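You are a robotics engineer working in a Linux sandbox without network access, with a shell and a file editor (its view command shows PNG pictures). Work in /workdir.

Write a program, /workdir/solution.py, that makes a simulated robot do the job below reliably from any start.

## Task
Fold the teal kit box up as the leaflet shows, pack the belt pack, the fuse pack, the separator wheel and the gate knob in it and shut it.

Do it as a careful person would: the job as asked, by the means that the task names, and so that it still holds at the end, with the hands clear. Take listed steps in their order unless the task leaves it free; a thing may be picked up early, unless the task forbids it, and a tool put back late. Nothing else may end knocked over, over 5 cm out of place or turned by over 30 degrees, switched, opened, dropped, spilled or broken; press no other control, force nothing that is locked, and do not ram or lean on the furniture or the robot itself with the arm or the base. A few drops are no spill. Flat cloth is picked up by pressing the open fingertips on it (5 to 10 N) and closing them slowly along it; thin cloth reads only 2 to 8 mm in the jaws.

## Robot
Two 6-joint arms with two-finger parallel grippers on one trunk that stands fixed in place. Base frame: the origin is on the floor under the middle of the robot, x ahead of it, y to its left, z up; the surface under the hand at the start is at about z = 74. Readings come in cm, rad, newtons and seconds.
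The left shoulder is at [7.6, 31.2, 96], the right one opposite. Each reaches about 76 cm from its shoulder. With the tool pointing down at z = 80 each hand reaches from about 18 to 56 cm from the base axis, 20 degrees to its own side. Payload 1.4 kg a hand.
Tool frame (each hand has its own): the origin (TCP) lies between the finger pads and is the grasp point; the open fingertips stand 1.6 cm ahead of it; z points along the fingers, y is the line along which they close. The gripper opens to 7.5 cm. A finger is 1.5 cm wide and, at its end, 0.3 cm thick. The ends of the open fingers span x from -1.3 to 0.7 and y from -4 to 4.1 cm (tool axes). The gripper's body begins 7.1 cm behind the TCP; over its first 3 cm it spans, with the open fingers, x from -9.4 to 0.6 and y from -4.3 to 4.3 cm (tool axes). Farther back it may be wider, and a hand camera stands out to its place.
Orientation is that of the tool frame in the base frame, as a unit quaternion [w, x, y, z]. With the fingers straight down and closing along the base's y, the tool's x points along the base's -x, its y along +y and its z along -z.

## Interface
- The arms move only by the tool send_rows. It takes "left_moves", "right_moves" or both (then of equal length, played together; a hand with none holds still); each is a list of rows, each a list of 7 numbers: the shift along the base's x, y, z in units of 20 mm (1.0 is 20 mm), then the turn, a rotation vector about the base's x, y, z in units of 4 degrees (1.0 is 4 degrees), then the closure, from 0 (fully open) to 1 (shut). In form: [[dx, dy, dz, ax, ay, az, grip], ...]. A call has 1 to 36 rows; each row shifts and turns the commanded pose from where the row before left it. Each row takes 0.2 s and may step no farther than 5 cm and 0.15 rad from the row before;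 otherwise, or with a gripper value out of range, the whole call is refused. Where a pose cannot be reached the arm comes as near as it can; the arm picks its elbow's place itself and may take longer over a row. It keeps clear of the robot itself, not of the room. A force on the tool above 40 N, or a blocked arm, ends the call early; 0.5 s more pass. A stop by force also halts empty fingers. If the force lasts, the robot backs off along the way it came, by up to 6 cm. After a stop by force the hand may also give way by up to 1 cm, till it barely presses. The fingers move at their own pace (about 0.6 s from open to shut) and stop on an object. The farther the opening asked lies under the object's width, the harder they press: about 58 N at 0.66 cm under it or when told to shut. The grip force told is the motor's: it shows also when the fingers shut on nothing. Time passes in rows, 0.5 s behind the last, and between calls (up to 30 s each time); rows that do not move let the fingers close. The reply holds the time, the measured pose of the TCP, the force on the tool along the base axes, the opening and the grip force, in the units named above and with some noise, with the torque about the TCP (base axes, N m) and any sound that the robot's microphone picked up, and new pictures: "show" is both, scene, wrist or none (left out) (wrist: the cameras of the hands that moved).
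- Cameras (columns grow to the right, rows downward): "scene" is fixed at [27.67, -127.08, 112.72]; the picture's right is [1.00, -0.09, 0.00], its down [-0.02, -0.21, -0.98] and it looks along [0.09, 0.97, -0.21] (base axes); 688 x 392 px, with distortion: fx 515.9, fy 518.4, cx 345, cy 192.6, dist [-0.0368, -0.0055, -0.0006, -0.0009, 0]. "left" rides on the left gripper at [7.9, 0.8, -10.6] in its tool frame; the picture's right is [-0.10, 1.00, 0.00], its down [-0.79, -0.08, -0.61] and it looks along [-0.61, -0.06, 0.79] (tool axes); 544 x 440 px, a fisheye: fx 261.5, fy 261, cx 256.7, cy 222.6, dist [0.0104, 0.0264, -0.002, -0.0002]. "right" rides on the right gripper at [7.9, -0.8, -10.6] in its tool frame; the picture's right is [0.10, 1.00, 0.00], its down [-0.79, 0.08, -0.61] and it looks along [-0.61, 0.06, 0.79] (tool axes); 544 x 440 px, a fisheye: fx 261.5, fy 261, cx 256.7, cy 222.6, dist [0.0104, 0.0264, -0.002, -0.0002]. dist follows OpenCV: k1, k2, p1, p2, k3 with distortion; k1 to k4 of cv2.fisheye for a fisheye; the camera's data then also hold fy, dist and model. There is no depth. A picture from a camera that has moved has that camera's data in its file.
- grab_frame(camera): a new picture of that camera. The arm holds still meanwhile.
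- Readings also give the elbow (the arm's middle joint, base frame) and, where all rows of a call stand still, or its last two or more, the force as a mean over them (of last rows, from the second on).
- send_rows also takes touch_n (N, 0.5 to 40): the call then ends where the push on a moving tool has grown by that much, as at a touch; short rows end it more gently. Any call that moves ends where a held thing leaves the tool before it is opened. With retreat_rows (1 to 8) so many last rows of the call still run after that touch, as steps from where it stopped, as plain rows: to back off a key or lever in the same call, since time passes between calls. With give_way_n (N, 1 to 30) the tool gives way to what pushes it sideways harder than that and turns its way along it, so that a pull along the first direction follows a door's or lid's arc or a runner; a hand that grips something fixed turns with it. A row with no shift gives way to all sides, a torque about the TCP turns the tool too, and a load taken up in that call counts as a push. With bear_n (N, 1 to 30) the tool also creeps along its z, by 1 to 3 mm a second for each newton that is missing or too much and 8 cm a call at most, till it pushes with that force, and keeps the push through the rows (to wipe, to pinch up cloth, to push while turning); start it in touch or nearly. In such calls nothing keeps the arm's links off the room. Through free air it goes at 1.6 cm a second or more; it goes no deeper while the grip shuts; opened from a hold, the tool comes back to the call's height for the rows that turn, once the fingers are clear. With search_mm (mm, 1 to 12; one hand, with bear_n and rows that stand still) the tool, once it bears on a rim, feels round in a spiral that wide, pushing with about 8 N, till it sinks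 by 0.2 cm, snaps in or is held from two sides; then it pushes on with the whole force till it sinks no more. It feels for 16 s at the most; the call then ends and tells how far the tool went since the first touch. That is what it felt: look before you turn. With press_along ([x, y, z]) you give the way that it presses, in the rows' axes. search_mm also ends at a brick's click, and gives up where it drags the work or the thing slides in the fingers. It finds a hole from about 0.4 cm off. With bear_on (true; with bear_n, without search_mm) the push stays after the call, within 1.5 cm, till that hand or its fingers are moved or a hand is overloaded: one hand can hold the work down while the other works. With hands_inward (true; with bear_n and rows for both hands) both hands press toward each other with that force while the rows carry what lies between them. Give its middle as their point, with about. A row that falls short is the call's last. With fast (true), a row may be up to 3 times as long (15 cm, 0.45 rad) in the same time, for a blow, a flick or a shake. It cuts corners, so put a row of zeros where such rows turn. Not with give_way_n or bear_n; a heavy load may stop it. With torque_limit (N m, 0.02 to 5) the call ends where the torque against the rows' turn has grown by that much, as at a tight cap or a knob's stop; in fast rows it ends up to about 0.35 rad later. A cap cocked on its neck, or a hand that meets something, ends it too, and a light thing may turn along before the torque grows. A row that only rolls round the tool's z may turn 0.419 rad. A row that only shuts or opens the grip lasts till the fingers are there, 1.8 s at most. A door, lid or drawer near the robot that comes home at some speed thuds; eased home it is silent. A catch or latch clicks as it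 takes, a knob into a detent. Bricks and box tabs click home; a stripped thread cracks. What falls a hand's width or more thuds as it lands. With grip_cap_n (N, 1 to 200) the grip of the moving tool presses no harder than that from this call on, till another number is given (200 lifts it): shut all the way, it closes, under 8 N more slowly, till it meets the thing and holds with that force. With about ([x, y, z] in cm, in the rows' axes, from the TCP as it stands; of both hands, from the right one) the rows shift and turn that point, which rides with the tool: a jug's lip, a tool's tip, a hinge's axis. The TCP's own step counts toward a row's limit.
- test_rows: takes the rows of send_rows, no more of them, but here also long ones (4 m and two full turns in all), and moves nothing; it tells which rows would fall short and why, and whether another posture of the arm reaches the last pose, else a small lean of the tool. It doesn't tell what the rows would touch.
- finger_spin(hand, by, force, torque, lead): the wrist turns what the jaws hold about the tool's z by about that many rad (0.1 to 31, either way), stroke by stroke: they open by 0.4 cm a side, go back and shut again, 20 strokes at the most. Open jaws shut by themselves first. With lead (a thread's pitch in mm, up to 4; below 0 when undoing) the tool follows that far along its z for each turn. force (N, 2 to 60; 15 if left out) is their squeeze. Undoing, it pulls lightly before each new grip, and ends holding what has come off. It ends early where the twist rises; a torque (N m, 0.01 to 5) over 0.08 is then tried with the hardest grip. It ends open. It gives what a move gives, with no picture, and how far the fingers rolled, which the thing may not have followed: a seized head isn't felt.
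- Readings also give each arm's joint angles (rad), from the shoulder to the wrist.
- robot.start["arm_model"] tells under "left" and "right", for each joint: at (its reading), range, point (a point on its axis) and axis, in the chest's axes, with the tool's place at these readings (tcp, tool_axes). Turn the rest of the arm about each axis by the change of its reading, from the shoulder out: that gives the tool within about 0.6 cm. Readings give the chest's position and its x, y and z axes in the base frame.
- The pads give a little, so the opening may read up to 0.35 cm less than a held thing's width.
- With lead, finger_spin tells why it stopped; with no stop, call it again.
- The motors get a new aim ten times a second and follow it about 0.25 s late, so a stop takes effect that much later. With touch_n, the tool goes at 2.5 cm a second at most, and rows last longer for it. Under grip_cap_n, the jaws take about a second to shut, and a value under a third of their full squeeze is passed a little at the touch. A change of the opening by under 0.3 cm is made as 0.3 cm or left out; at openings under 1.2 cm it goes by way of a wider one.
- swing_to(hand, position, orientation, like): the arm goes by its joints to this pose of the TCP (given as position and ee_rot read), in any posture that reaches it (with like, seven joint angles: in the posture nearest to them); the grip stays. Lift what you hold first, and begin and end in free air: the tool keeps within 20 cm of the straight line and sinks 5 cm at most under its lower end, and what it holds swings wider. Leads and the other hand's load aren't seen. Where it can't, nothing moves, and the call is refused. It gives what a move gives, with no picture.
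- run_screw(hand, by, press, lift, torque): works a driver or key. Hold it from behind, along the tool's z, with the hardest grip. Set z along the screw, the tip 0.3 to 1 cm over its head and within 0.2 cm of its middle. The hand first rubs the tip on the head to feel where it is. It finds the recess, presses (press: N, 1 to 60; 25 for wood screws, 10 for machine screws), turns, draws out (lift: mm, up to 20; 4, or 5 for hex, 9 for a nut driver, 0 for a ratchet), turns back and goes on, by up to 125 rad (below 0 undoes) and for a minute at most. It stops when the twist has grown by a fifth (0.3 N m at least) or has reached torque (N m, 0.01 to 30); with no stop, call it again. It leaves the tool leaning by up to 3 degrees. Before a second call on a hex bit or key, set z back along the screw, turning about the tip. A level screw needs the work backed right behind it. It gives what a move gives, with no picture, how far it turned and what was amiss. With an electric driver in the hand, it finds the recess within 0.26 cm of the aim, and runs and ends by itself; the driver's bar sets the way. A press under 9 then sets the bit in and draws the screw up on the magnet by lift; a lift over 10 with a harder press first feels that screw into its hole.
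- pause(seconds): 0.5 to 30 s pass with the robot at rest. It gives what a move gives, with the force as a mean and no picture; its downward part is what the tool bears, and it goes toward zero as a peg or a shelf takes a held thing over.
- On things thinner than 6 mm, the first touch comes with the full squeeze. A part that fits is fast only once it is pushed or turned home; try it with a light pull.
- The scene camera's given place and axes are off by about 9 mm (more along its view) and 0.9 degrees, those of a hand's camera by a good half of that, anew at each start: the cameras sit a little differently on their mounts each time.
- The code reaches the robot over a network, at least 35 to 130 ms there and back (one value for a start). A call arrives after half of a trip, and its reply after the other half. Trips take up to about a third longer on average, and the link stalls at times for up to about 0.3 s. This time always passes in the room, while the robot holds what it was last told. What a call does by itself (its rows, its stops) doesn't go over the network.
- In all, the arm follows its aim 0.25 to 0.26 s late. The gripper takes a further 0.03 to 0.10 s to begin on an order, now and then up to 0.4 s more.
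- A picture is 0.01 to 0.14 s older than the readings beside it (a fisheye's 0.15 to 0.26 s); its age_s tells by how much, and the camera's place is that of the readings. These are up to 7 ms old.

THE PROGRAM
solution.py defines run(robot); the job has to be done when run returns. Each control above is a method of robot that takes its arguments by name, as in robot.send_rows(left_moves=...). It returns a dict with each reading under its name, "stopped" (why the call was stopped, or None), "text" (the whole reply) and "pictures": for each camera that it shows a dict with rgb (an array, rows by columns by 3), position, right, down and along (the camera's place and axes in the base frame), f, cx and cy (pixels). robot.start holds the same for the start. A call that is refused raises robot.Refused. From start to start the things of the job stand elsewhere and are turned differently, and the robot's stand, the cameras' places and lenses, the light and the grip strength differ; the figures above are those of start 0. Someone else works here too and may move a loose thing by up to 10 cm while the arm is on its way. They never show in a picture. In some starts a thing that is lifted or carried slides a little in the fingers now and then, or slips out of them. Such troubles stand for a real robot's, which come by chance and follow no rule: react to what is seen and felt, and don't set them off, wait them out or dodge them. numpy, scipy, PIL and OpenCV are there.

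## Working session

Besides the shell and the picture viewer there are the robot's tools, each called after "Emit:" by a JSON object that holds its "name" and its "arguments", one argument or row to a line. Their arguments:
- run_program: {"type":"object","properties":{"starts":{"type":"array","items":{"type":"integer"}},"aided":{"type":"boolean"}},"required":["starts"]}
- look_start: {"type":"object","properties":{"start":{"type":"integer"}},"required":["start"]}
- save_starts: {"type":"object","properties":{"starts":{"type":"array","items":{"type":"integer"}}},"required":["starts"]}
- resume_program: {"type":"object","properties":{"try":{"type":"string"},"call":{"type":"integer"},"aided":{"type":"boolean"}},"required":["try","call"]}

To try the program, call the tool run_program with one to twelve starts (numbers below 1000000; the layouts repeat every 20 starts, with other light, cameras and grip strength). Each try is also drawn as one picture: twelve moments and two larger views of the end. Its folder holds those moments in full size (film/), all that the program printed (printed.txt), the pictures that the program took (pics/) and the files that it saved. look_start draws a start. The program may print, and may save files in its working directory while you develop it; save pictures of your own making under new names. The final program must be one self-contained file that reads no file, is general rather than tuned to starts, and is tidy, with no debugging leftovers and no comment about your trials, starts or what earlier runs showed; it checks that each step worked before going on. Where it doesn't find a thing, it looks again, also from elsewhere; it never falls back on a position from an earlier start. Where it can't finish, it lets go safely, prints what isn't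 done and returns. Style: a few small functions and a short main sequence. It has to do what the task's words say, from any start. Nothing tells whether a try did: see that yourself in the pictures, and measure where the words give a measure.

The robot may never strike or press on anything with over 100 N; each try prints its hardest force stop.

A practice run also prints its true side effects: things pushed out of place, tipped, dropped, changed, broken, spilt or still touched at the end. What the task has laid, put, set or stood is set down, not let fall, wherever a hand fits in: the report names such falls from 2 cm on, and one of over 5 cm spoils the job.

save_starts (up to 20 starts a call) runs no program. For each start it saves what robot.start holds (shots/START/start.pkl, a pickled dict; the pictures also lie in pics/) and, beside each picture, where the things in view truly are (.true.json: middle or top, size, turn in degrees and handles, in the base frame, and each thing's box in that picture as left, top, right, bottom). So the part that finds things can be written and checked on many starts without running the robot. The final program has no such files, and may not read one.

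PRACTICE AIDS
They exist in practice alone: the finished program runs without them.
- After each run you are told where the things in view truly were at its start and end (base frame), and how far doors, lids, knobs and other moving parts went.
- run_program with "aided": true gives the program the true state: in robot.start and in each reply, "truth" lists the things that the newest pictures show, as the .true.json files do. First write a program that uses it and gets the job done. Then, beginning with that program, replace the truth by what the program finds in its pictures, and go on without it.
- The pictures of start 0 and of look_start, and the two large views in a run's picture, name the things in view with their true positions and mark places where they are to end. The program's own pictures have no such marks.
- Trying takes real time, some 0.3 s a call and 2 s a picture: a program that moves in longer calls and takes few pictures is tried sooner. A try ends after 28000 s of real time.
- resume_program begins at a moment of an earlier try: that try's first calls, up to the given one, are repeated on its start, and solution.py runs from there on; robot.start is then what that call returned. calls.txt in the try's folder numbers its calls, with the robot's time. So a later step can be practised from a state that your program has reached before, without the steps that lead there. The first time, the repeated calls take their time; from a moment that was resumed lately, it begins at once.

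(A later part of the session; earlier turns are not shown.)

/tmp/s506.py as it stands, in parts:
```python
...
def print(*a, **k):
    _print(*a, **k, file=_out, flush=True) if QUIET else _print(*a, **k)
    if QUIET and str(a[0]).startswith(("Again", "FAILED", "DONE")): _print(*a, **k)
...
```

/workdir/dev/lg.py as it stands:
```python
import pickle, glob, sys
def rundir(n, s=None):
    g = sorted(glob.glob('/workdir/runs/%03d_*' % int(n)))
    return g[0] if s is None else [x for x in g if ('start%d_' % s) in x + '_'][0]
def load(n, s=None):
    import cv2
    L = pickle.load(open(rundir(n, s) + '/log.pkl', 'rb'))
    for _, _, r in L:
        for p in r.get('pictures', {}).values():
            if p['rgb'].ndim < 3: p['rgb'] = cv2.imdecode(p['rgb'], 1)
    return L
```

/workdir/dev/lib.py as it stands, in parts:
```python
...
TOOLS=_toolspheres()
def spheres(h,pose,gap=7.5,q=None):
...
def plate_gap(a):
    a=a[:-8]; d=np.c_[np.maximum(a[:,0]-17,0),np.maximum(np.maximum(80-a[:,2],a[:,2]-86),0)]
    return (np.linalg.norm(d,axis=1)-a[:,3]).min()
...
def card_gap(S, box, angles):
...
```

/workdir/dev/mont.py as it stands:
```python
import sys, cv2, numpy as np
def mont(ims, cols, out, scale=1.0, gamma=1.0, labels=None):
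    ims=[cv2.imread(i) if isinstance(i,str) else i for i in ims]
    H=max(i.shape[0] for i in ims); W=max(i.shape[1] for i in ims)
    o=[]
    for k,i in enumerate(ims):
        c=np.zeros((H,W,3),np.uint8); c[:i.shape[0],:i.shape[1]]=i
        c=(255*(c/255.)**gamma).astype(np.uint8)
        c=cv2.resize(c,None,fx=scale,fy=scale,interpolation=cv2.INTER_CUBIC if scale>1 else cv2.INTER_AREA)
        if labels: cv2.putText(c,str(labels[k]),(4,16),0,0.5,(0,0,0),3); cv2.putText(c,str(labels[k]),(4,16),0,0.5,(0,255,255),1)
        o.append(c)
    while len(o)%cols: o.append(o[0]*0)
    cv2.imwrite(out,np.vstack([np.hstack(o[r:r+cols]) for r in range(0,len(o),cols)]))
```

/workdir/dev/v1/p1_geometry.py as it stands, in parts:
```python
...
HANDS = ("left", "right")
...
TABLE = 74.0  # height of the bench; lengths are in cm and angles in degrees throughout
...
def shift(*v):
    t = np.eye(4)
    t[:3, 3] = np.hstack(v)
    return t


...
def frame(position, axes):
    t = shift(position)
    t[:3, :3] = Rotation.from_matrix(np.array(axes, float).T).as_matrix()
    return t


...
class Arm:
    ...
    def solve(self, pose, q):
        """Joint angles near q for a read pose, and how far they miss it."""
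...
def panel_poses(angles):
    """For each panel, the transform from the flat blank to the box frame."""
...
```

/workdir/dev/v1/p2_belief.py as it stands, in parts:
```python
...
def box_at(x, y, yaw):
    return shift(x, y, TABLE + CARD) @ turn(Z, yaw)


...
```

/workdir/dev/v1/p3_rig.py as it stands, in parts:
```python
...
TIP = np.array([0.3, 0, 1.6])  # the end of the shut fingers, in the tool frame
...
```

```bash
cd /workdir/dev; cat lib.py; cat dry.py; cat dall.sh; cat pr.sh; cat film.py zoom.py tr.py
```

```text
import glob, os
os.chdir('/workdir/dev')
exec(''.join(open(f).read() for f in sorted(glob.glob('p[0-8]_*.py')))+open('dbg.py').read())
from lg import *
from mont import mont
def start(s): return pickle.load(open(f'/workdir/shots/{s}/start.pkl','rb'))
def truth(s):
    import json
    d={}
    for c in ['scene','left','right']:
        for t in json.load(open(f'/workdir/shots/{s}/pics/000_{c}.true.json'))['things']:
            d[t['name']]=t
    return d
def camera_of(pic): return frame(pic["position"], [pic[a] for a in ("right", "down", "along")])
S2=start(2); ARMS={h:Arm(S2,h) for h in HANDS}
def margin(h,pose):
    a=ARMS[h]; best=-99
    az=np.degrees(np.arctan2(pose[1,3]-a.points[0][1],pose[0,3]-6))*a.axes[0][2]
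    yaw=np.degrees(np.arctan2(-pose[1,0],-pose[0,0]))
    q0=np.array([az,40,60,60,90,np.clip((az*a.axes[0][2]-yaw)*-a.axes[5][2],-110,110)])
    q,m=a.solve(pose,q0)
    if m>.05: return -m,q
    return np.abs(q[:,None]-a.limits).min(),q
def belief_at(n,name,s=None):
    M=pickle.load(open(rundir(n,s)+'/marks.pkl','rb'))[name]
    B=Belief(M['model']); B.x=np.array(M['x']); B.cov=np.array(M['cov']); return B
def views_of(L):
    out=[]
    for i,(name,kw,r) in enumerate(L):
        if 'left_position' in r: now=r
        for h in HANDS:
            if h in r.get('pictures',{}) and name!='start':
                v=View(h,r['pictures'][h],now); v.i=i; v.truth=r.get('truth'); v.now=now; out.append(v)
    return out

# ---- rough shape of an arm, as spheres (offline planning only)
def _toolspheres():
    S=[]
    for x in (-8,-5.5,-3,-0.7):
        for y in (-2.9,0,2.9): S.append((x,y,-8.6,1.7))
    for x in (-6,-2.5):
        for y in (-3.5,0,3.5): S.append((x,y,-11,2))
    S+= [(-4.3,0,-14,3.2),(2.5,0,-10,1.8),(5,0,-10.5,2),(8.3,0,-11,2.8)]
    return np.array(S,float)
TOOLS=_toolspheres()
def spheres(h,pose,gap=7.5,q=None):
    if q is None: m,q=margin(h,pose)
    tool,P,A=ARMS[h].chain(q)
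    S=[np.c_[apply(pose,TOOLS[:,:3]),TOOLS[:,3]]]
    F=[(x,s*(gap/2+0.15+0.07*(1.6-z)),z,0.3+0.07*(1.6-z)) for s in (-1,1) for z in (1.3,0,-1.5,-3,-4.5,-6) for x in np.arange(0.3,-1.3-(1.6-z)*0.93,-1.2)]
    F=np.array(F); S.append(np.c_[apply(pose,F[:,:3]),F[:,3]])
    c=P[5]-pose[:3,2]*3.6; out=unit(P[4]-c)
    S.append([[*(c+out*k),3.3] for k in (0,3.5,7)])
    S.append([[*P[3],3.6],[*(P[3]+out*4),3.2]])
    S.append([[*((P[3]+c)/2+out*5.5),3.2]])
    S.append([[*(P[2]+(P[3]-P[2])*t),4.3] for t in np.linspace(0,0.9,8)])
    S.append([[*(P[1]+(P[2]-P[1])*t),4.5] for t in np.linspace(0,1,8)])
    return np.vstack(S)
def gap_between(a,b):
    d=np.linalg.norm(a[:,None,:3]-b[None,:,:3],axis=-1)-a[:,None,3]-b[None,:,3]
    i,j=np.unravel_index(d.argmin(),d.shape); return d.min(),i,j
def plate_gap(a):
    a=a[:-8]; d=np.c_[np.maximum(a[:,0]-17,0),np.maximum(np.maximum(80-a[:,2],a[:,2]-86),0)]
    return (np.linalg.norm(d,axis=1)-a[:,3]).min()
def check(B,left=None,right=None,gl=0,gr=7.5):
    out=[];S={}
    for h,p,g in (("left",left,gl),("right",right,gr)):
        if p is None: continue
        m,q=margin(h,B@p); S[h]=spheres(h,B@p,g,q)
        out.append("%s lim %.0f elbow %.0f plate %.1f low %.1f"%(h[0],m,q[2],plate_gap(S[h]),(S[h][:len(TOOLS),2]-S[h][:len(TOOLS),3]).min()-TABLE))
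    if len(S)==2: out.append("apart %.1f (%d,%d)"%gap_between(S["left"],S["right"]))
    return " | ".join(out)
def card_gap(S, box, angles):
    best=(99,None)
    for name,pose in panel_poses(angles).items():
        p=apply(inv(box@pose),S[:,:3]); c=np.array(PANELS[name][3]); n=unit((np.roll(c,-1,0)-c)[:,::-1]*[1,-1])
        out=np.maximum((p[:,:2]@n.T-(c*n).sum(1)).max(1),0)
        d=(np.hypot(out,p[:,2])-S[:,3]-CARD).min()
        if d<best[0] and abs((box@pose)[2,2])<0.99: best=(d,name)
    return best
#!/usr/bin/env python3
"""dry.py starts... [-v] [-dx=1]: plays the job on ideal arms and prints tight clearances."""
import sys, traceback
exec(compile(open("/workdir/dev/lib.py").read(),"lib","exec"))
OPT=dict(a[1:].split('=') for a in sys.argv[1:] if '=' in a)
class DryRobot:
    def __init__(s): s.start=dict(S2); s.angles={}; s.n=0; s.n0=0; s.boxtrue=None; s.skip=set()
    def pause(s,seconds): return dict(s.rig.now,text='')
    def swing_to(s,**k): return s.rig.now
    def grab_frame(s,camera): pass
SHOWN=set()
class DryRig(Rig):
    verbose="-v" in sys.argv
    def look(s,*a,**k): pass
    def view(s,h): return None
    def set(s,h,pose,push,grip):
        q,_=s.belief.arms[h].solve(pose,read_joints(s.now,h)); s.now=dict(s.now)
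        s.now[h+"_joint angles"]=np.insert(np.radians(q),2,0); s.now[h+"_position"]=pose[:3,3]
        s.now[h+"_ee_rot"]=np.roll(Rotation.from_matrix(pose[:3,:3]).as_quat(),1); s.now[h+"_force"]=-2*push; s.now[h+"_grip_width"]=max(7.5*(1-grip),s.holding)
        return q
    def send(s,rows,**o):
        w=dict(apart=(99,),plate=(99,),lim=(99,),low=(99,),card=(99,),elbow=(999,),leaf=(99,),step=(99,))
        n=len(next(iter(rows.values())))
        for i in range(n):
            for h in rows:
                d=between(s.aim[h],rows[h][i][0]); w["step"]=min(w["step"],(round(min(5-np.linalg.norm(d[:3]),8.59-np.linalg.norm(d[3:])),1),i,h))
                s.aim[h],s.goal[h],s.push[h],s.grip[h]=rows[h][i]; s.set(h,*rows[h][i][1:])
            if i%2 and i<n-1: continue
            for kind,poses in (("pose",s.goal),("aim",s.aim)):
                Q={h:s.belief.arms[h].solve(poses[h],read_joints(s.now,h))[0] for h in HANDS}
                S={h:spheres(h,poses[h],s.now[h+"_grip_width"],Q[h]) for h in HANDS}
                d,a,b=gap_between(S["left"],S["right"]); w["apart"]=min(w["apart"],(round(d,1),i,kind,int(a),int(b)))
                for h in rows:
                    w["plate"]=min(w["plate"],(round(plate_gap(S[h]),1),i,kind,h))
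                    m=np.abs(Q[h][:,None]-ARMS[h].limits); w["lim"]=min(w["lim"],(round(m.min()),i,h,int(m.min(1).argmin())))
                    w["elbow"]=min(w["elbow"],(round(Q[h][2]),i,h))
                    if kind=="pose":
                        body=np.r_[S[h][:len(TOOLS)],S[h][-22:]]
                        w["low"]=min(w["low"],(round((body[:,2]-body[:,3]).min()-TABLE,1),i,h))
                        d,name=card_gap(S[h] if s.free else body,s.box,s.belief.angles()); w["card"]=min(w["card"],(round(d,1),i,h,name))
                        w["leaf"]=min(w["leaf"],(round(gap_between(S[h],s.leaf)[0],1),i,h))
        bad={k:tuple(float(x) if isinstance(x,np.floating) else x for x in v) for k,v in w.items() if v[0]<dict(apart=4.5,plate=1.8,lim=5,low=2.5,card=1,elbow=38,leaf=1.5,step=0.3)[k] or s.verbose}
        if bad:
            st=">".join(f"{f.name}:{LINE(f.lineno)}" for f in traceback.extract_stack() if f.filename=="<string>" and f.name not in("move","go","play","<genexpr>","<module>","job","fold","work_lid","repeat","work","fold_up","lock_front"))
            key=(s.tag,st,tuple((k,round(v[0]/(3 if k in('lim','elbow') else .7))) for k,v in bad.items()))
            if key not in SHOWN: print(" ",s.tag,st,"rows",n,bad)
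            SHOWN.add(key)
        s.robot.n+=1
        return 0
    def move(s,paths,speed=10,**k):
        s.free=speed>=8
        if k.get("grip_cap_n")==35 and s.tag in THINGS: s.holding=THINGS[s.tag][0][1]
        if k.get("grip_cap_n")==200:
            if s.holding: s.true[s.tag]=np.r_[apply(s.box,(*THINGS[s.tag][1],0))[:2],0]
            s.holding=0
        return Rig.move(s,paths,speed,**k)
ENDS=np.cumsum([open(f).read().count('\n') for f in sorted(glob.glob('p[0-8]_*.py'))])
def LINE(n): return n-np.r_[0,ENDS][np.searchsorted(ENDS,n)]
def note(*a,**k): pass
def compare(rig,tag): pass
def mark(*a): pass
def glance(rig,bench,hand,name):
    if "slide" == traceback.extract_stack()[-2].name: rig.true[name]=bench.places[name].copy(); print("   slid",name,"to",rig.true[name][:2].round())
    bench.places[name]=rig.true[name].copy(); return True
def setang(rig,**k):
    for c,a in k.items():
        rig.belief.expect(c,a,2)
        for ear in hanging_on([c])[1:] if 'side' in c else (): rig.belief.expect(ear,-15,2)
def after(f,effect):
    def g(rig,*a):
        rig.tag=a[0] if a else f.__name__; r=f(rig,*a); effect(rig,*a); return r
    g.__name__=f.__name__; return g
OUT={"flap":68,"far wing":98,"near wing":98}
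fold_flap,fold_ear=(after(f,lambda rig,c,_:setang(rig,**{c:OUT.get(c,90)})) for f in (fold_flap,fold_ear))
roll_front=after(roll_front,lambda rig:None); seat_tabs=after(seat_tabs,lambda rig:setattr(rig,'clicks',2))
Flap.bend=(lambda f:lambda s,rig,a:(f(s,rig,a),setang(rig,**{rig.tag:OUT.get(rig.tag,90)})))(Flap.bend)
raise_front=(lambda f:lambda rig:(f(rig),setang(rig,front=90,rim=90,inner=90)))(raise_front)
push_lid=(lambda f:lambda rig,b,l:(f(rig,b,l),setang(rig,**(dict(back=42,lid=20) if b<90 else dict(back=90,lid=66))))[0])(push_lid)
raise_back=after(raise_back,lambda rig:None); tuck_flap=after(tuck_flap,lambda rig:setang(rig,back=90,lid=90,flap=90))
pack=(lambda f:lambda rig,bench,name:(setattr(rig,'tag',name),f(rig,bench,name)))(pack)
bring_box=(lambda f:lambda rig,bench,x,y:(f(rig,bench,x,y),rig.belief.x.__setitem__(BOX_PART,(x+float(OPT.get('dx',0)),y+float(OPT.get('dy',0)),float(OPT.get('da',0))))))(bring_box)
Belief.measure=Belief.see=lambda *a,**k:True
D=pickle.load(open('bench53.pkl','rb'))
for st in [int(a) for a in sys.argv[1:] if a[0]!="-"]:
    print("start",st); T=truth(st); R=DryRobot(); rig=R.rig=DryRig(R); rig.tag="start"; rig.holding=0
    rig.belief.x[BOX_PART]=*T['teal kit box']['centre'][:2],T['teal kit box']['yaw']
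    bench=Bench.__new__(Bench)
    if st in D: bench.__dict__.update(D[st][2]); bench.near=42 if bench.near==40 else bench.near
    else: bench.top=(GRID[...,0]>17)&(abs(GRID[...,1]+3)<56)&~((GRID[...,0]>60)&(abs(GRID[...,1]+4)<16)); bench.far,bench.near=37,42
    bench.places={k:np.r_[T[k]['centre'][:2],T[k]['yaw']] for k in THINGS}; rig.true={k:v.copy() for k,v in bench.places.items()}
    foot=[(GRID[i,j,0],GRID[i,j,1]) for j in range(35,95) for i in [np.argmax((GRID[:,0,0]>45)&~bench.top[:,j])] if i and GRID[i,j,0]<77]
    x0=min(p[0] for p in foot); rig.leaf=np.array([(x+.6*h,y,TABLE+.8*h,0) for x,y in foot if x<x0+9 for h in range(0,28,2)])
    for h in HANDS:
        pose=station(h,*BOX_VIEWS[-1]); rig.goal[h]=rig.aim[h]=pose
        rig.now=dict(rig.now); rig.now[h+"_joint angles"]=np.insert(np.radians(margin(h,pose)[1]),2,0); rig.set(h,pose,np.zeros(3),0)
    rig.park(*HANDS)
    try:
        if "-things" in sys.argv:
            bring_box(rig,bench,bench.far,-11.5); rig.belief.x[BOX_PART]=38,-4,0
            setang(rig,**{c:OUT.get(c,90) for c in CREASES}); setang(rig,back=48,lid=8)
            for name in THINGS: pack(rig,bench,name)
        else: job(rig,bench)
    except Failed as e: print("  FAILED",rig.tag,[f"{f.name}:{LINE(f.lineno)}" for f in traceback.extract_tb(e.__traceback__)][2:],e)
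    print("  calls",R.n)
(./dry.py 0 1 2 3 4 5 6 7 8 9 "$@" > /tmp/d1.txt 2>&1 &  ./dry.py 10 11 12 13 14 15 16 17 18 19 "$@" > /tmp/d2.txt 2>&1; wait); cat /tmp/d1.txt /tmp/d2.txt | grep -v "calls\|slid " | tr '\n' ' ' | sed 's/start \([0-9]\)/\ns\1/g' | cut -c1-500
#!/bin/bash
# pr.sh run start [first last]
f=$(ls -d /workdir/runs/$(printf %03d $1)_start$2 /workdir/runs/$(printf %03d $1)_*start$2 2>/dev/null| head -1)/out.txt
awk -v a=${3:-0} -v b=${4:-99999} '{n=($1=="!")?$2:(($1=="@")?$3:$1); if(n+0>0)k=n+0; if(k>=a&&k<=b)print}' $f | cut -c1-${W:-150}
from lib import *
import sys
# film.py run first last [cams]
n,a,b=map(int,sys.argv[1:4]); cams=sys.argv[4].split(',') if len(sys.argv)>4 else ['left','right','scene']
L=load(n, int(os.environ['S']) if 'S' in os.environ else None)
d=rundir(n, int(os.environ['S']) if 'S' in os.environ else None)
M=pickle.load(open(d+'/marks.pkl','rb'))
n0=int(os.environ.get('N0',0))
ims=[];lab=[]
for i,(nm,k,r) in enumerate(L):
    for c,p in r.get('pictures',{}).items():
        if i==0 or not a<=i+n0<=b or c not in cams: continue
        im=p['rgb'][...,::-1]
        if c=='scene': im=cv2.resize(im[120:330,230:490],None,fx=2.09,fy=2.09,interpolation=cv2.INTER_CUBIC)
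        ims.append(im); lab.append(f"{i+n0} {c}")
k=len(ims); cols=3 if k<=6 else 4
mont(ims[:12],cols,'/tmp/a.png',1.0 if k<=6 else 0.75,0.8,lab); print(lab)
from lib import *
import sys
# zoom.py run x0 y0 size calls...
a=sys.argv[1].split(':'); L=load(a[0],int(a[1]) if len(a)>1 else None); n0=int(os.environ.get('N0',0)); x0,y0,w=map(int,sys.argv[2:5])
ims=[];lab=[]
for i in map(int,sys.argv[5:]):
    for c,p in L[i-n0][2]['pictures'].items():
        im=p['rgb'][y0:y0+w,x0:x0+w,::-1]; im=np.uint8(255*(im/255.)**0.7)
        ims.append(cv2.resize(im,(480,480),interpolation=cv2.INTER_CUBIC)); lab.append(f"{i} {c}")
mont(ims,min(3,len(ims)),'/tmp/a.png',1.0,1.0,lab)
#!/usr/bin/env python3
"""tr.py run[:start] first last [hand]: readings of calls (tip by the belief at the last mark before)"""
import sys
exec(compile(open("/workdir/dev/lib.py").read(),"lib","exec"))
a=sys.argv[1].split(':'); s=int(a[1]) if len(a)>1 else None
L=load(a[0],s) if s is not None else load(a[0]); M=pickle.load(open(rundir(a[0],s)+'/marks.pkl','rb'))
n0=int(os.environ.get('N0',0)); f,l=int(sys.argv[2]),int(sys.argv[3])
m=max([m for m in M.values() if m['n']<=f] or M.values(),key=lambda m:m['n']); B=Belief(m['model']); B.x=m['x']
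for i in range(f,l+1):
    name,kw,r=L[i-n0]
    if 'left_position' not in r: print(i,name,kw); continue
    hs=[h for h in HANDS if h+'_moves' in kw] or sys.argv[4:5]
    o=f"{i} {name[:5]} t{r['time_s']:.0f}"
    for h in hs:
        P=B.error(h,read_joints(r,h))@read_pose(r,h); p=apply(P,TIP)
        if os.environ.get('BOX'): p=apply(inv(B.box()),p)
        o+=f" {h[0]} n{len(kw.get(h+'_moves',[]))} {p.round(1)} F{np.round(r[h+'_force']).astype(int)} w{r[h+'_grip_width']}"
    print(o,r['stopped'] or '')
```

```bash
cd /workdir/dev; ./pr.sh 75 43 400 600 | head -70; python3 - <<'EOF'
exec(open('lib.py').read())
print(ARMS['left'].limits, ARMS['left'].points, ARMS['left'].axes, ARMS['left'].tool)
EOF
```

```text
401 slid 9     l (14 22.9 0.2) off (0.2 0.1 0.5) F (11 1 -1)
403 edge       l (13.9 22.9 0.7) off (0.1 0.1 -0.3) F (14 0 -4)
405 lifted     l (12.2 23.2 3.7) off (-0.2 0.4 -0.1) F (12 1 4)
409 over       l (8.9 22.8 2.8) off (0.9 0 0.2) F (-2 0 3) | fawi=103 (39.2 -8.5 3 0)
411 over       l (8.3 22.8 2.7) off (0.3 0 0.1) F (0 1 0) | fawi=117 (39.2 -8.5 3 0)
415 down -6    l (6.8 22.9 0.8) off (0.3 0.1 -0.2) F (5 0 4) | fawi=170 (39.2 -8.5 3 0)
417 bent       l (6.8 22.9 0.8) off (0.3 0.1 -0.3) F (2 -1 4) |  (39.2 -8.5 3 0)
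424 seen     t 703 box (37.9 -8.5 3) true (39.3 -8.9 3) | ri 88/90 nefrea 90/90 fawi 102/103 fafrea 90/90 | 139/136 133/132 168/167
@ far_wing 425
441 dragged  t 726 box (41.9 -10.8 -1.3) true (43.4 -11.1 -1) |  | 258/282 227/211 278/296
456 down       r (-15.3 21.1 -0.2) off (-0.4 -0.5 0.2) F (-1 -6 14)
461 slid 2     r (-13.6 21.1 0) off (0.2 -0.5 0.4) F (-7 -3 8)
463 edge       r (-13.3 21 0.4) off (0.5 -0.6 -0.5) F (-9 0 -4)
465 lifted     r (-12 20.6 3.1) off (-0.2 -1 -0.5) F (-12 -3 0)
469 over       r (-9 21.4 2.2) off (-1 -0.2 -0.5) F (-2 4 2) | fawi=102 newi=84 (44.2 -11.2 0 0)
471 over       r (-8.9 21.4 2.2) off (-0.8 -0.2 -0.4) F (-7 -1 -1) |  (44.2 -11.2 0 0)
473 over       r (-8.6 21.4 2.3) off (-0.5 -0.2 -0.4) F (-9 -2 -2) | newi=92 (44.3 -11.2 1 0)
475 over       r (-8.1 21.2 2.3) off (-0.1 -0.4 -0.3) F (-9 -3 -3) | newi=102 (44.5 -11.3 1 0)
479 down -6    r (-6.9 21.3 0.8) off (-0.4 -0.3 -0.2) F (-4 -1 7) | newi=160 (44.6 -11.3 1 0)
481 bent       r (-6.9 21.3 0.8) off (-0.3 -0.3 -0.3) F (-4 -1 5) | newi=162 (44.6 -11.3 1 0)
488 seen     t 800 box (42.6 -10.1 2.7) true (44 -10.5 3) | newi 97/97 fasi 89/92 | 115/114 296/319 376/418
@ near_wing 489
505 dragged  t 824 box (39.9 -10.7 0.5) true (41.4 -11.1 0) |  | 259/303 209/192 308/311
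520 down       l (0.1 34.8 -0.1) off (0.1 0.3 0.2) F (-4 0 10)
523 slid -1    l (0 33.4 -0.1) off (0 -0.2 0.3) F (2 7 5)
525 edge       l (0 33.2 0.6) off (0 -0.3 -0.3) F (0 10 -5)
527 lifted     l (0 31.6 3.6) off (0 -0.1 0) F (1 10 0)
531 over       l (-0.2 28.6 2.7) off (-0.2 0.5 0.1) F (-5 3 3) | fl=98 newi=97 (41.4 -11 0 0)
533 over       l (-0.2 28.3 2.7) off (-0.2 0.3 0.2) F (-1 5 0) | fl=102 (41.4 -11 0 0)
535 bent       l (-0.1 28.3 2.7) off (-0.1 0.2 0.2) F (-2 4 -1) |  (41.4 -11 0 0)
542 seen     t 891 box (40 -10.9 0.1) true (41.4 -11.1 0) | fl 60/58 | 248/229 207/220 245/258
@ flap 543
558 dragged  t 912 box (37.6 -4.5 0.3) true (39 -4.9 0) |  | 233/301 217/212 212/274
571 pinched 0.27 l (0.1 30.3 1.9) off (0.1 0.2 0) F (1 2 2)
581 seen     t 966 box (37.7 -4.5 0.9) true (39 -4.7 1) | ba -0/17 li -1/4 fl 49/47 fasi 89/92 | 284/266 192/220 354/466
@ back_wall 582
591 pushed     l (-0.3 4.1 11.9) off (-0.3 -0.1 0.4) F (-4 5 2) | li=34 ba=90 fl=49 (39 -4.7 1 0)
599 seen     t 1016 box (37.7 -4.5 0.8) true (39 -4.7 1) | ba 90/40 li 16/19 nesi 89/86 nebaea 88/91 fasi 89/93 | 185/200 248/259 330/381
@ back_wall_ 600
[[-146.  171.]
 [ -86.  116.]
 [   4.  173.]
 [ -86.   86.]
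 [   4.  176.]
 [-116.  116.]] [[  5.99  30.    91.92]
 [  7.95  29.58  96.01]
 [ 17.    27.67 120.74]
 [ 41.63  22.45 119.26]
 [ 45.54  21.62 111.89]
 [ 41.71  22.46 108.33]] [[ 0.    0.   -1.  ]
 [ 0.21  0.98  0.  ]
 [ 0.21  0.98  0.  ]
 [ 0.21  0.98  0.  ]
 [ 0.98 -0.21  0.01]
 [-0.01 -0.    1.  ]] [[-1.    0.01  0.01 37.41]
 [ 0.01  1.    0.   22.55]
 [-0.01  0.   -1.   95.2 ]
 [ 0.    0.    0.    1.  ]]
```

View /workdir/runs/076_start100/film.png

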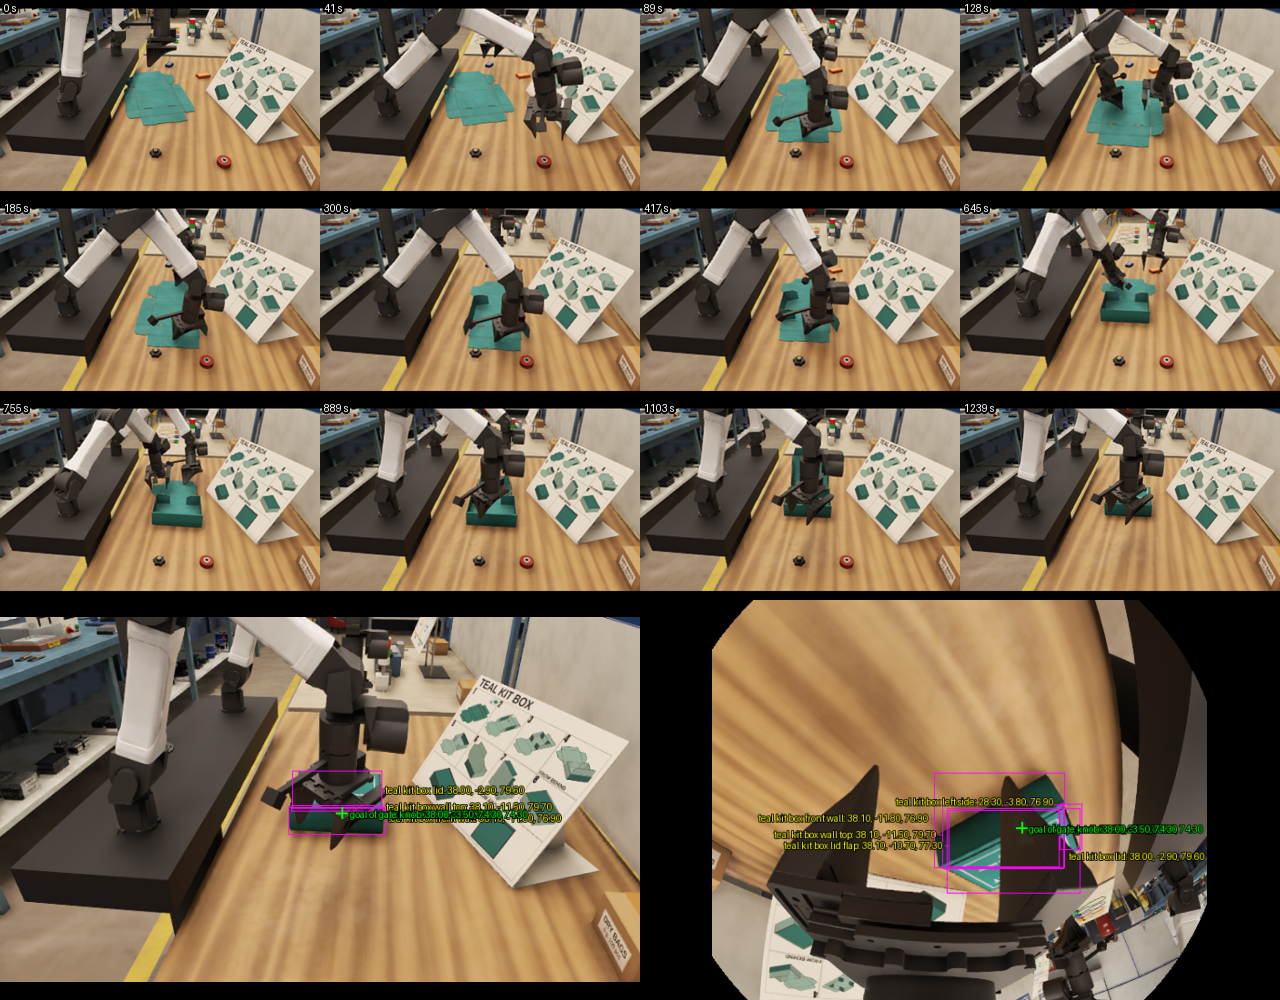

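```bash
cd /workdir/dev; cat > t40.py <<'EOF'
exec(open('lib.py').read())
def wing_pose(s, angle, back, lid, tilt, cam, r=3.0, v=25.3):
    name = "far wing" if s > 0 else "near wing"
    P = panel_poses({"back": back, "lid": lid, name: angle})[name]
    z = np.array([-s*np.sin(np.radians(tilt)), -np.cos(np.radians(tilt)), 0])
    x = cam*np.array([-s*np.cos(np.radians(tilt)), np.sin(np.radians(tilt)), 0])   # cam=1: camera toward the lid's middle / top
    return P @ frame((s*(9.24+r), v, 0), [x, np.cross(z, x), z]) @ shift(-TIP), name
def best(h,pose):
    a=ARMS[h]; out=(-99,None)
    az=np.degrees(np.arctan2(pose[1,3]-a.points[0][1],pose[0,3]-6))*a.axes[0][2]
    for r in (-90,0,90):
        q,m=a.solve(pose,np.array([az,40,60,60,90,r]))
        sc=-m if m>.05 else np.abs(q[:,None]-a.limits).min()
        if sc>out[0]: out=(sc,q)
    return out
import sys
B=box_at(float(sys.argv[1]),float(sys.argv[2]),0)
for s in (1,-1):
  for h in HANDS:
    for cam in (1,-1):
      for back,lid in ((20,5),(43,15),(68,22)):
        for tilt in (0,30,60):
            row=[];ok=0
            for ang in (0,30,60,90,120,140,160):
                pose,name=wing_pose(s,ang,back,lid,tilt,cam)
                m,q=best(h,B@pose)
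                if m>0:
                    S=spheres(h,B@pose,0.3,q); body=np.r_[S[:len(TOOLS)],S[-22:]]
                    g,n=card_gap(body,B,{"back":back,"lid":lid,name:ang})
                    row.append("%3.0f/%4.1f/%2.0f"%(m,g,min(plate_gap(S),(body[:,2]-body[:,3]).min()-TABLE))); ok+=1
                else: row.append("     -     ")
            if ok>=5 and '-     ' not in row[0]: print("far " if s>0 else "near",h[0],cam,back+lid,tilt,*row,sep=' | ')
EOF
python3 t40.py 38 -4
```

```text
far  | l | 1 | 58 | 0 |  16/ 1.4/18 |  16/ 1.4/18 |  21/ 1.5/18 |  28/ 1.5/18 |  16/ 1.0/18 |      -      |      -     
near | l | -1 | 25 | 0 |  25/ 0.1/-2 |  25/ 0.1/ 3 |  26/ 0.2/ 4 |  26/ 0.1/ 5 |  26/ 0.1/ 4 |  13/ 0.3/ 4 |      -     
near | l | -1 | 25 | 30 |   4/ 2.9/-3 |   7/ 2.9/ 2 |  17/ 2.9/ 5 |  32/ 2.8/ 7 |  19/ 1.8/ 8 |   9/ 0.7/ 9 |   1/-0.7/ 9
near | r | -1 | 90 | 0 |  10/ 0.1/10 |   9/ 0.1/10 |   9/ 0.2/11 |   9/ 0.1/12 |  10/ 0.1/13 |  11/ 0.3/13 |  12/ 0.2/13
near | r | -1 | 90 | 30 |  31/ 2.9/ 9 |  49/ 2.9/ 9 |  55/ 2.9/10 |  47/ 2.8/12 |  28/ 1.8/13 |  10/ 0.7/14 |      -     
near | r | -1 | 90 | 60 |  27/ 5.2/ 1 |  37/ 5.2/ 1 |  28/ 5.2/ 2 |  40/ 5.2/10 |  26/ 4.7/13 |      -      |      -     
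```

```bash
cd /workdir/dev; cat > t41.py <<'EOF'
exec(open('t40.py').read().split("import sys")[0])
import sys
s=int(sys.argv[1])
for place in eval(sys.argv[2]):
  B=box_at(*place)
  for h in HANDS:
    for cam in (1,-1):
      for tilt in (0,20,40,60):
            row=[];ok=0
            for ang in (0,40,80,110,135,160):
                c=[]
                for back,lid in ((25,5),(37,8),(46,14),(56,19),(68,22),(78,27)):
                    pose,name=wing_pose(s,ang,back,lid,tilt,cam)
                    m,q=best(h,B@pose)
                    if m>4 and q[2]>36:
                        S=spheres(h,B@pose,0.3,q); body=np.r_[S[:len(TOOLS)],S[-22:]]
                        if min(plate_gap(S),(body[:,2]-body[:,3]).min()-TABLE)>2.5: c.append(back+lid)
                row.append("%3d-%3d"%(min(c),max(c)) if c else "       "); ok+=bool(c)
            if ok>=4 and row[0].strip(): print(place,h[0],cam,tilt,*row,sep=' | ')
EOF
(python3 t41.py 1 "[(38,-4,0),(36,-10,0)]" > /tmp/o1 & python3 t41.py -1 "[(38,-4,0),(42,-10,0)]" > /tmp/o2; wait); echo far; cat /tmp/o1; echo near; cat /tmp/o2
```

```text
far
(38, -4, 0) | l | 1 | 0 |  30- 60 |  30- 60 |  30- 75 |  45- 75 |  75- 90 |        
(36, -10, 0) | l | 1 | 0 |  30- 60 |  30- 60 |  30- 60 |  30- 75 |  45- 75 |        
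near
(38, -4, 0) | l | 1 | 20 | 105-105 |  45- 90 |  30- 75 |  30- 75 |  30- 75 |  30- 75
(38, -4, 0) | l | 1 | 40 |  75-105 |  45- 90 |  30- 60 |  30- 60 |  30- 45 |        
(38, -4, 0) | l | -1 | 0 |  45- 90 |  30- 90 |  30- 75 |  30- 45 |  30- 30 |        
(38, -4, 0) | l | -1 | 20 |  45-105 |  30- 90 |  30- 60 |  30- 30 |  30- 30 |        
(38, -4, 0) | l | -1 | 40 |  60-105 |  45- 90 |  30- 45 |  30- 30 |         |        
(38, -4, 0) | r | 1 | 20 |  90-105 |         |         |  90-105 |  90-105 | 105-105
(38, -4, 0) | r | -1 | 0 |  90-105 |  90-105 |  90-105 |  90-105 |  90-105 |  90-105
(38, -4, 0) | r | -1 | 20 |  90-105 |  75-105 |  75-105 |  90-105 |  90-105 |        
(38, -4, 0) | r | -1 | 40 |  75-105 |  60-105 |  60-105 |  75-105 |  90-105 |        
(42, -10, 0) | l | 1 | 20 | 105-105 |  30- 90 |  30- 75 |  30- 60 |  30- 60 |  30- 60
(42, -10, 0) | l | 1 | 40 |  90-105 |  30- 75 |  30- 60 |  30- 45 |  30- 30 |        
(42, -10, 0) | l | -1 | 0 |  30- 90 |  30- 90 |  30- 60 |  30- 30 |         |        
(42, -10, 0) | l | -1 | 20 |  45-105 |  30- 90 |  30- 45 |  30- 30 |         |        
(42, -10, 0) | r | 1 | 20 |  75- 75 |         |         |  75-105 |  90-105 | 105-105
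(42, -10, 0) | r | -1 | 0 |  90-105 |  90-105 |  90-105 |  90-105 |  90-105 |  90- 90
(42, -10, 0) | r | -1 | 20 |  75-105 |  75-105 |  75-105 |  75-105 |  90-105 |        
(42, -10, 0) | r | -1 | 40 |  75-105 |  60-105 |  60-105 |  75-105 |  90- 90 |        
```

```bash
cd /workdir/dev; cat > t42.py <<'EOF'
exec(open('t40.py').read().split("import sys")[0])
import sys
h='left'
for place in eval(sys.argv[1]):
  B=box_at(*place)
  for s in (1,-1):
      for tilt in (8,25):
            row=[];ok=0
            for ang in (0,50,100,135,162):
                c=[]
                for back,lid in ((25,5),(37,8),(46,14),(56,19),(68,22)):
                    pose,name=wing_pose(s,ang,back,lid,tilt,1)
                    m,q=best(h,B@pose)
                    if m>4 and q[2]>36:
                        S=spheres(h,B@pose,0.3,q); body=np.r_[S[:len(TOOLS)],S[-22:]]
                        if min(plate_gap(S),(body[:,2]-body[:,3]).min()-TABLE)>2.5: c.append(back+lid)
                row.append("%3d-%3d"%(min(c),max(c)) if c else "       "); ok+=bool(c)
            if ok>=3: print(place,"far " if s>0 else "near",tilt,*row,sep=' | ')
EOF
(python3 t42.py "[(38,-4,15),(38,-4,30),(38,-12,15),(38,-12,30)]" > /tmp/o1 & python3 t42.py "[(38,-20,0),(38,-20,15),(35,-12,15),(42,-12,30)]" > /tmp/o2; wait); cat /tmp/o1 /tmp/o2
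```

```text
(38, -4, 15) | far  | 8 |  30- 75 |  30- 60 |  30- 75 |  30- 90 |  75- 90
(38, -4, 15) | far  | 25 |         |  30- 45 |  30- 60 |  30- 75 |  30- 90
(38, -4, 15) | near | 8 |  60- 90 |  45- 90 |  45- 75 |  45- 75 |  45- 90
(38, -4, 15) | near | 25 |  75- 90 |  45- 75 |  30- 75 |  30- 75 |  30- 75
(38, -4, 30) | far  | 8 |  30- 75 |  30- 75 |  30- 75 |  30- 90 |  45- 90
(38, -4, 30) | far  | 25 |  30- 75 |  30- 60 |  30- 60 |  30- 75 |  45- 90
(38, -4, 30) | near | 8 |  75- 90 |  60- 90 |  45- 75 |  45- 90 |  45- 90
(38, -4, 30) | near | 25 |  75- 90 |  60- 75 |  45- 75 |  45- 75 |  45- 75
(38, -12, 15) | far  | 8 |  30- 60 |  30- 60 |  30- 75 |  30- 75 |  30- 90
(38, -12, 15) | far  | 25 |  30- 45 |  30- 45 |  30- 60 |  30- 75 |  30- 90
(38, -12, 15) | near | 8 |  60- 90 |  45- 75 |  45- 75 |  45- 75 |  45- 75
(38, -12, 15) | near | 25 |  75- 90 |  45- 75 |  30- 60 |  30- 60 |  30- 75
(38, -12, 30) | far  | 8 |  30- 75 |  30- 75 |  30- 75 |  30- 75 |  45- 90
(38, -12, 30) | far  | 25 |  30- 75 |  30- 60 |  30- 60 |  30- 75 |  45- 75
(38, -12, 30) | near | 8 |  75- 90 |  60- 75 |  45- 75 |  45- 75 |  45- 75
(38, -12, 30) | near | 25 |  75- 75 |  60- 60 |  45- 60 |  45- 75 |  45- 75
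(38, -20, 0) | far  | 8 |  30- 30 |  30- 30 |  30- 45 |  30- 60 |        
(38, -20, 0) | far  | 25 |         |         |  30- 45 |  30- 60 |  30- 75
(38, -20, 0) | near | 8 |  75- 90 |  30- 75 |  30- 75 |  30- 75 |  30- 75
(38, -20, 0) | near | 25 |  60- 90 |  30- 75 |  30- 60 |  30- 45 |  30- 60
(38, -20, 15) | far  | 8 |  30- 60 |  30- 60 |  30- 60 |  30- 75 |  30- 75
(38, -20, 15) | far  | 25 |  30- 45 |  30- 45 |  30- 45 |  30- 60 |  30- 75
(38, -20, 15) | near | 8 |  60- 90 |  45- 75 |  45- 75 |  45- 75 |  45- 75
(38, -20, 15) | near | 25 |  75- 90 |  45- 60 |  30- 60 |  30- 60 |  30- 60
(35, -12, 15) | far  | 8 |  30- 75 |  30- 60 |  30- 75 |  30- 75 |  30- 90
(35, -12, 15) | far  | 25 |  30- 60 |  30- 45 |  30- 60 |  30- 75 |  45- 90
(35, -12, 15) | near | 8 |  75- 90 |  60- 75 |  45- 75 |  45- 75 |  45- 75
(35, -12, 15) | near | 25 |  75- 90 |  60- 75 |  45- 60 |  45- 60 |  45- 75
(42, -12, 30) | far  | 8 |  30- 75 |  30- 60 |  30- 75 |  30- 75 |  30- 75
(42, -12, 30) | far  | 25 |  30- 60 |  30- 45 |  30- 60 |  30- 75 |  30- 75
(42, -12, 30) | near | 8 |  60- 90 |  45- 75 |  45- 75 |  45- 75 |  45- 75
(42, -12, 30) | near | 25 |  60- 75 |  45- 60 |  45- 60 |  45- 60 |  45- 75
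```

```bash
cd /workdir/dev; cat > t43.py <<'EOF'
exec(open('t40.py').read().split("import sys")[0])
import sys
h='left'
def path(B,s,tilt,a0,a1):
    out=[]
    for ang in (-1,0,50,100,135,162):
        a=a0+(a1-a0)*max(ang,0)/162; back=43+(a-58)*0.7; lid=a-back
        pose,name=wing_pose(s,max(ang,0),back,lid,tilt,1)
        if ang<0: pose=pose@shift(0,0,-5)
        m,q=best(h,B@pose)
        j=np.abs(q[:,None]-ARMS[h].limits).min(1).argmin()
        out.append((min(m,q[2]-33),j if m<q[2]-33 else 2))
    return out
for place in eval(sys.argv[1]):
  B=box_at(*place); row=[]
  for s in (1,-1):
      c=[]
      for tilt in (5,15,25):
        for a1 in (45,60,75):
            p=[path(B,s,tilt,a0,a1) for a0 in (53,63)]
            c.append((min(min(x)[0] for x in p),tilt,a1,' '.join("%.0f:%d"%min(a,b) for a,b in zip(*p))))
      row.append("%3.0f t%d a%d [%s]"%max(c))
  print(place,*row,sep=' | ',flush=True)
EOF
(python3 t43.py "[(38,-4,12),(38,-9,12),(41,-4,12),(41,-9,12),(41,-9,6)]" > /tmp/o1 & python3 t43.py "[(38,-4,20),(38,-9,20),(41,-4,20),(41,-9,20),(39,-13,12)]" > /tmp/o2; wait); cat /tmp/o1 /tmp/o2
```

```text
(38, -4, 12) |  -0 t5 a75 [12:3 23:3 18:3 25:3 26:5 -0:5] |   3 t15 a75 [10:2 3:2 39:2 24:3 19:3 20:3]
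(38, -9, 12) |   6 t5 a75 [15:3 25:3 16:3 23:3 31:3 6:5] |  10 t5 a75 [10:5 11:2 41:2 34:3 30:3 30:3]
(41, -4, 12) |  -1 t5 a75 [4:3 16:3 10:3 21:3 23:5 -1:5] |   4 t15 a75 [4:5 5:2 41:3 22:3 16:3 17:3]
(41, -9, 12) |  -1 t5 a60 [6:3 18:3 16:3 33:3 25:5 -1:5] |  11 t15 a75 [14:2 11:2 40:3 19:3 13:3 15:3]
(41, -9, 6) | -29 t25 a75 [-29:2 -29:2 -29:2 -28:2 27:3 3:5] |   6 t25 a60 [8:2 6:2 43:3 20:3 12:3 13:3]
(38, -4, 20) |  10 t5 a75 [23:3 33:3 26:3 29:3 35:3 10:5] |  11 t25 a60 [17:2 11:2 37:3 26:3 26:3 31:3]
(38, -9, 20) |  16 t5 a75 [26:3 36:3 26:3 27:3 33:3 16:5] |  20 t25 a60 [24:2 20:2 35:3 24:3 27:3 35:3]
(41, -4, 20) |   7 t5 a75 [19:3 29:3 21:3 26:3 33:5 7:5] |   9 t5 a75 [14:2 9:2 39:2 35:3 32:3 32:3]
(41, -9, 20) |  13 t5 a75 [22:3 31:3 20:3 23:3 31:3 13:5] |  19 t25 a60 [22:2 19:2 36:3 22:3 23:3 31:3]
(39, -13, 12) |   5 t5 a60 [13:3 24:3 20:3 35:3 32:5 5:5] |  17 t25 a60 [19:2 17:2 37:3 19:3 18:3 25:3]
```

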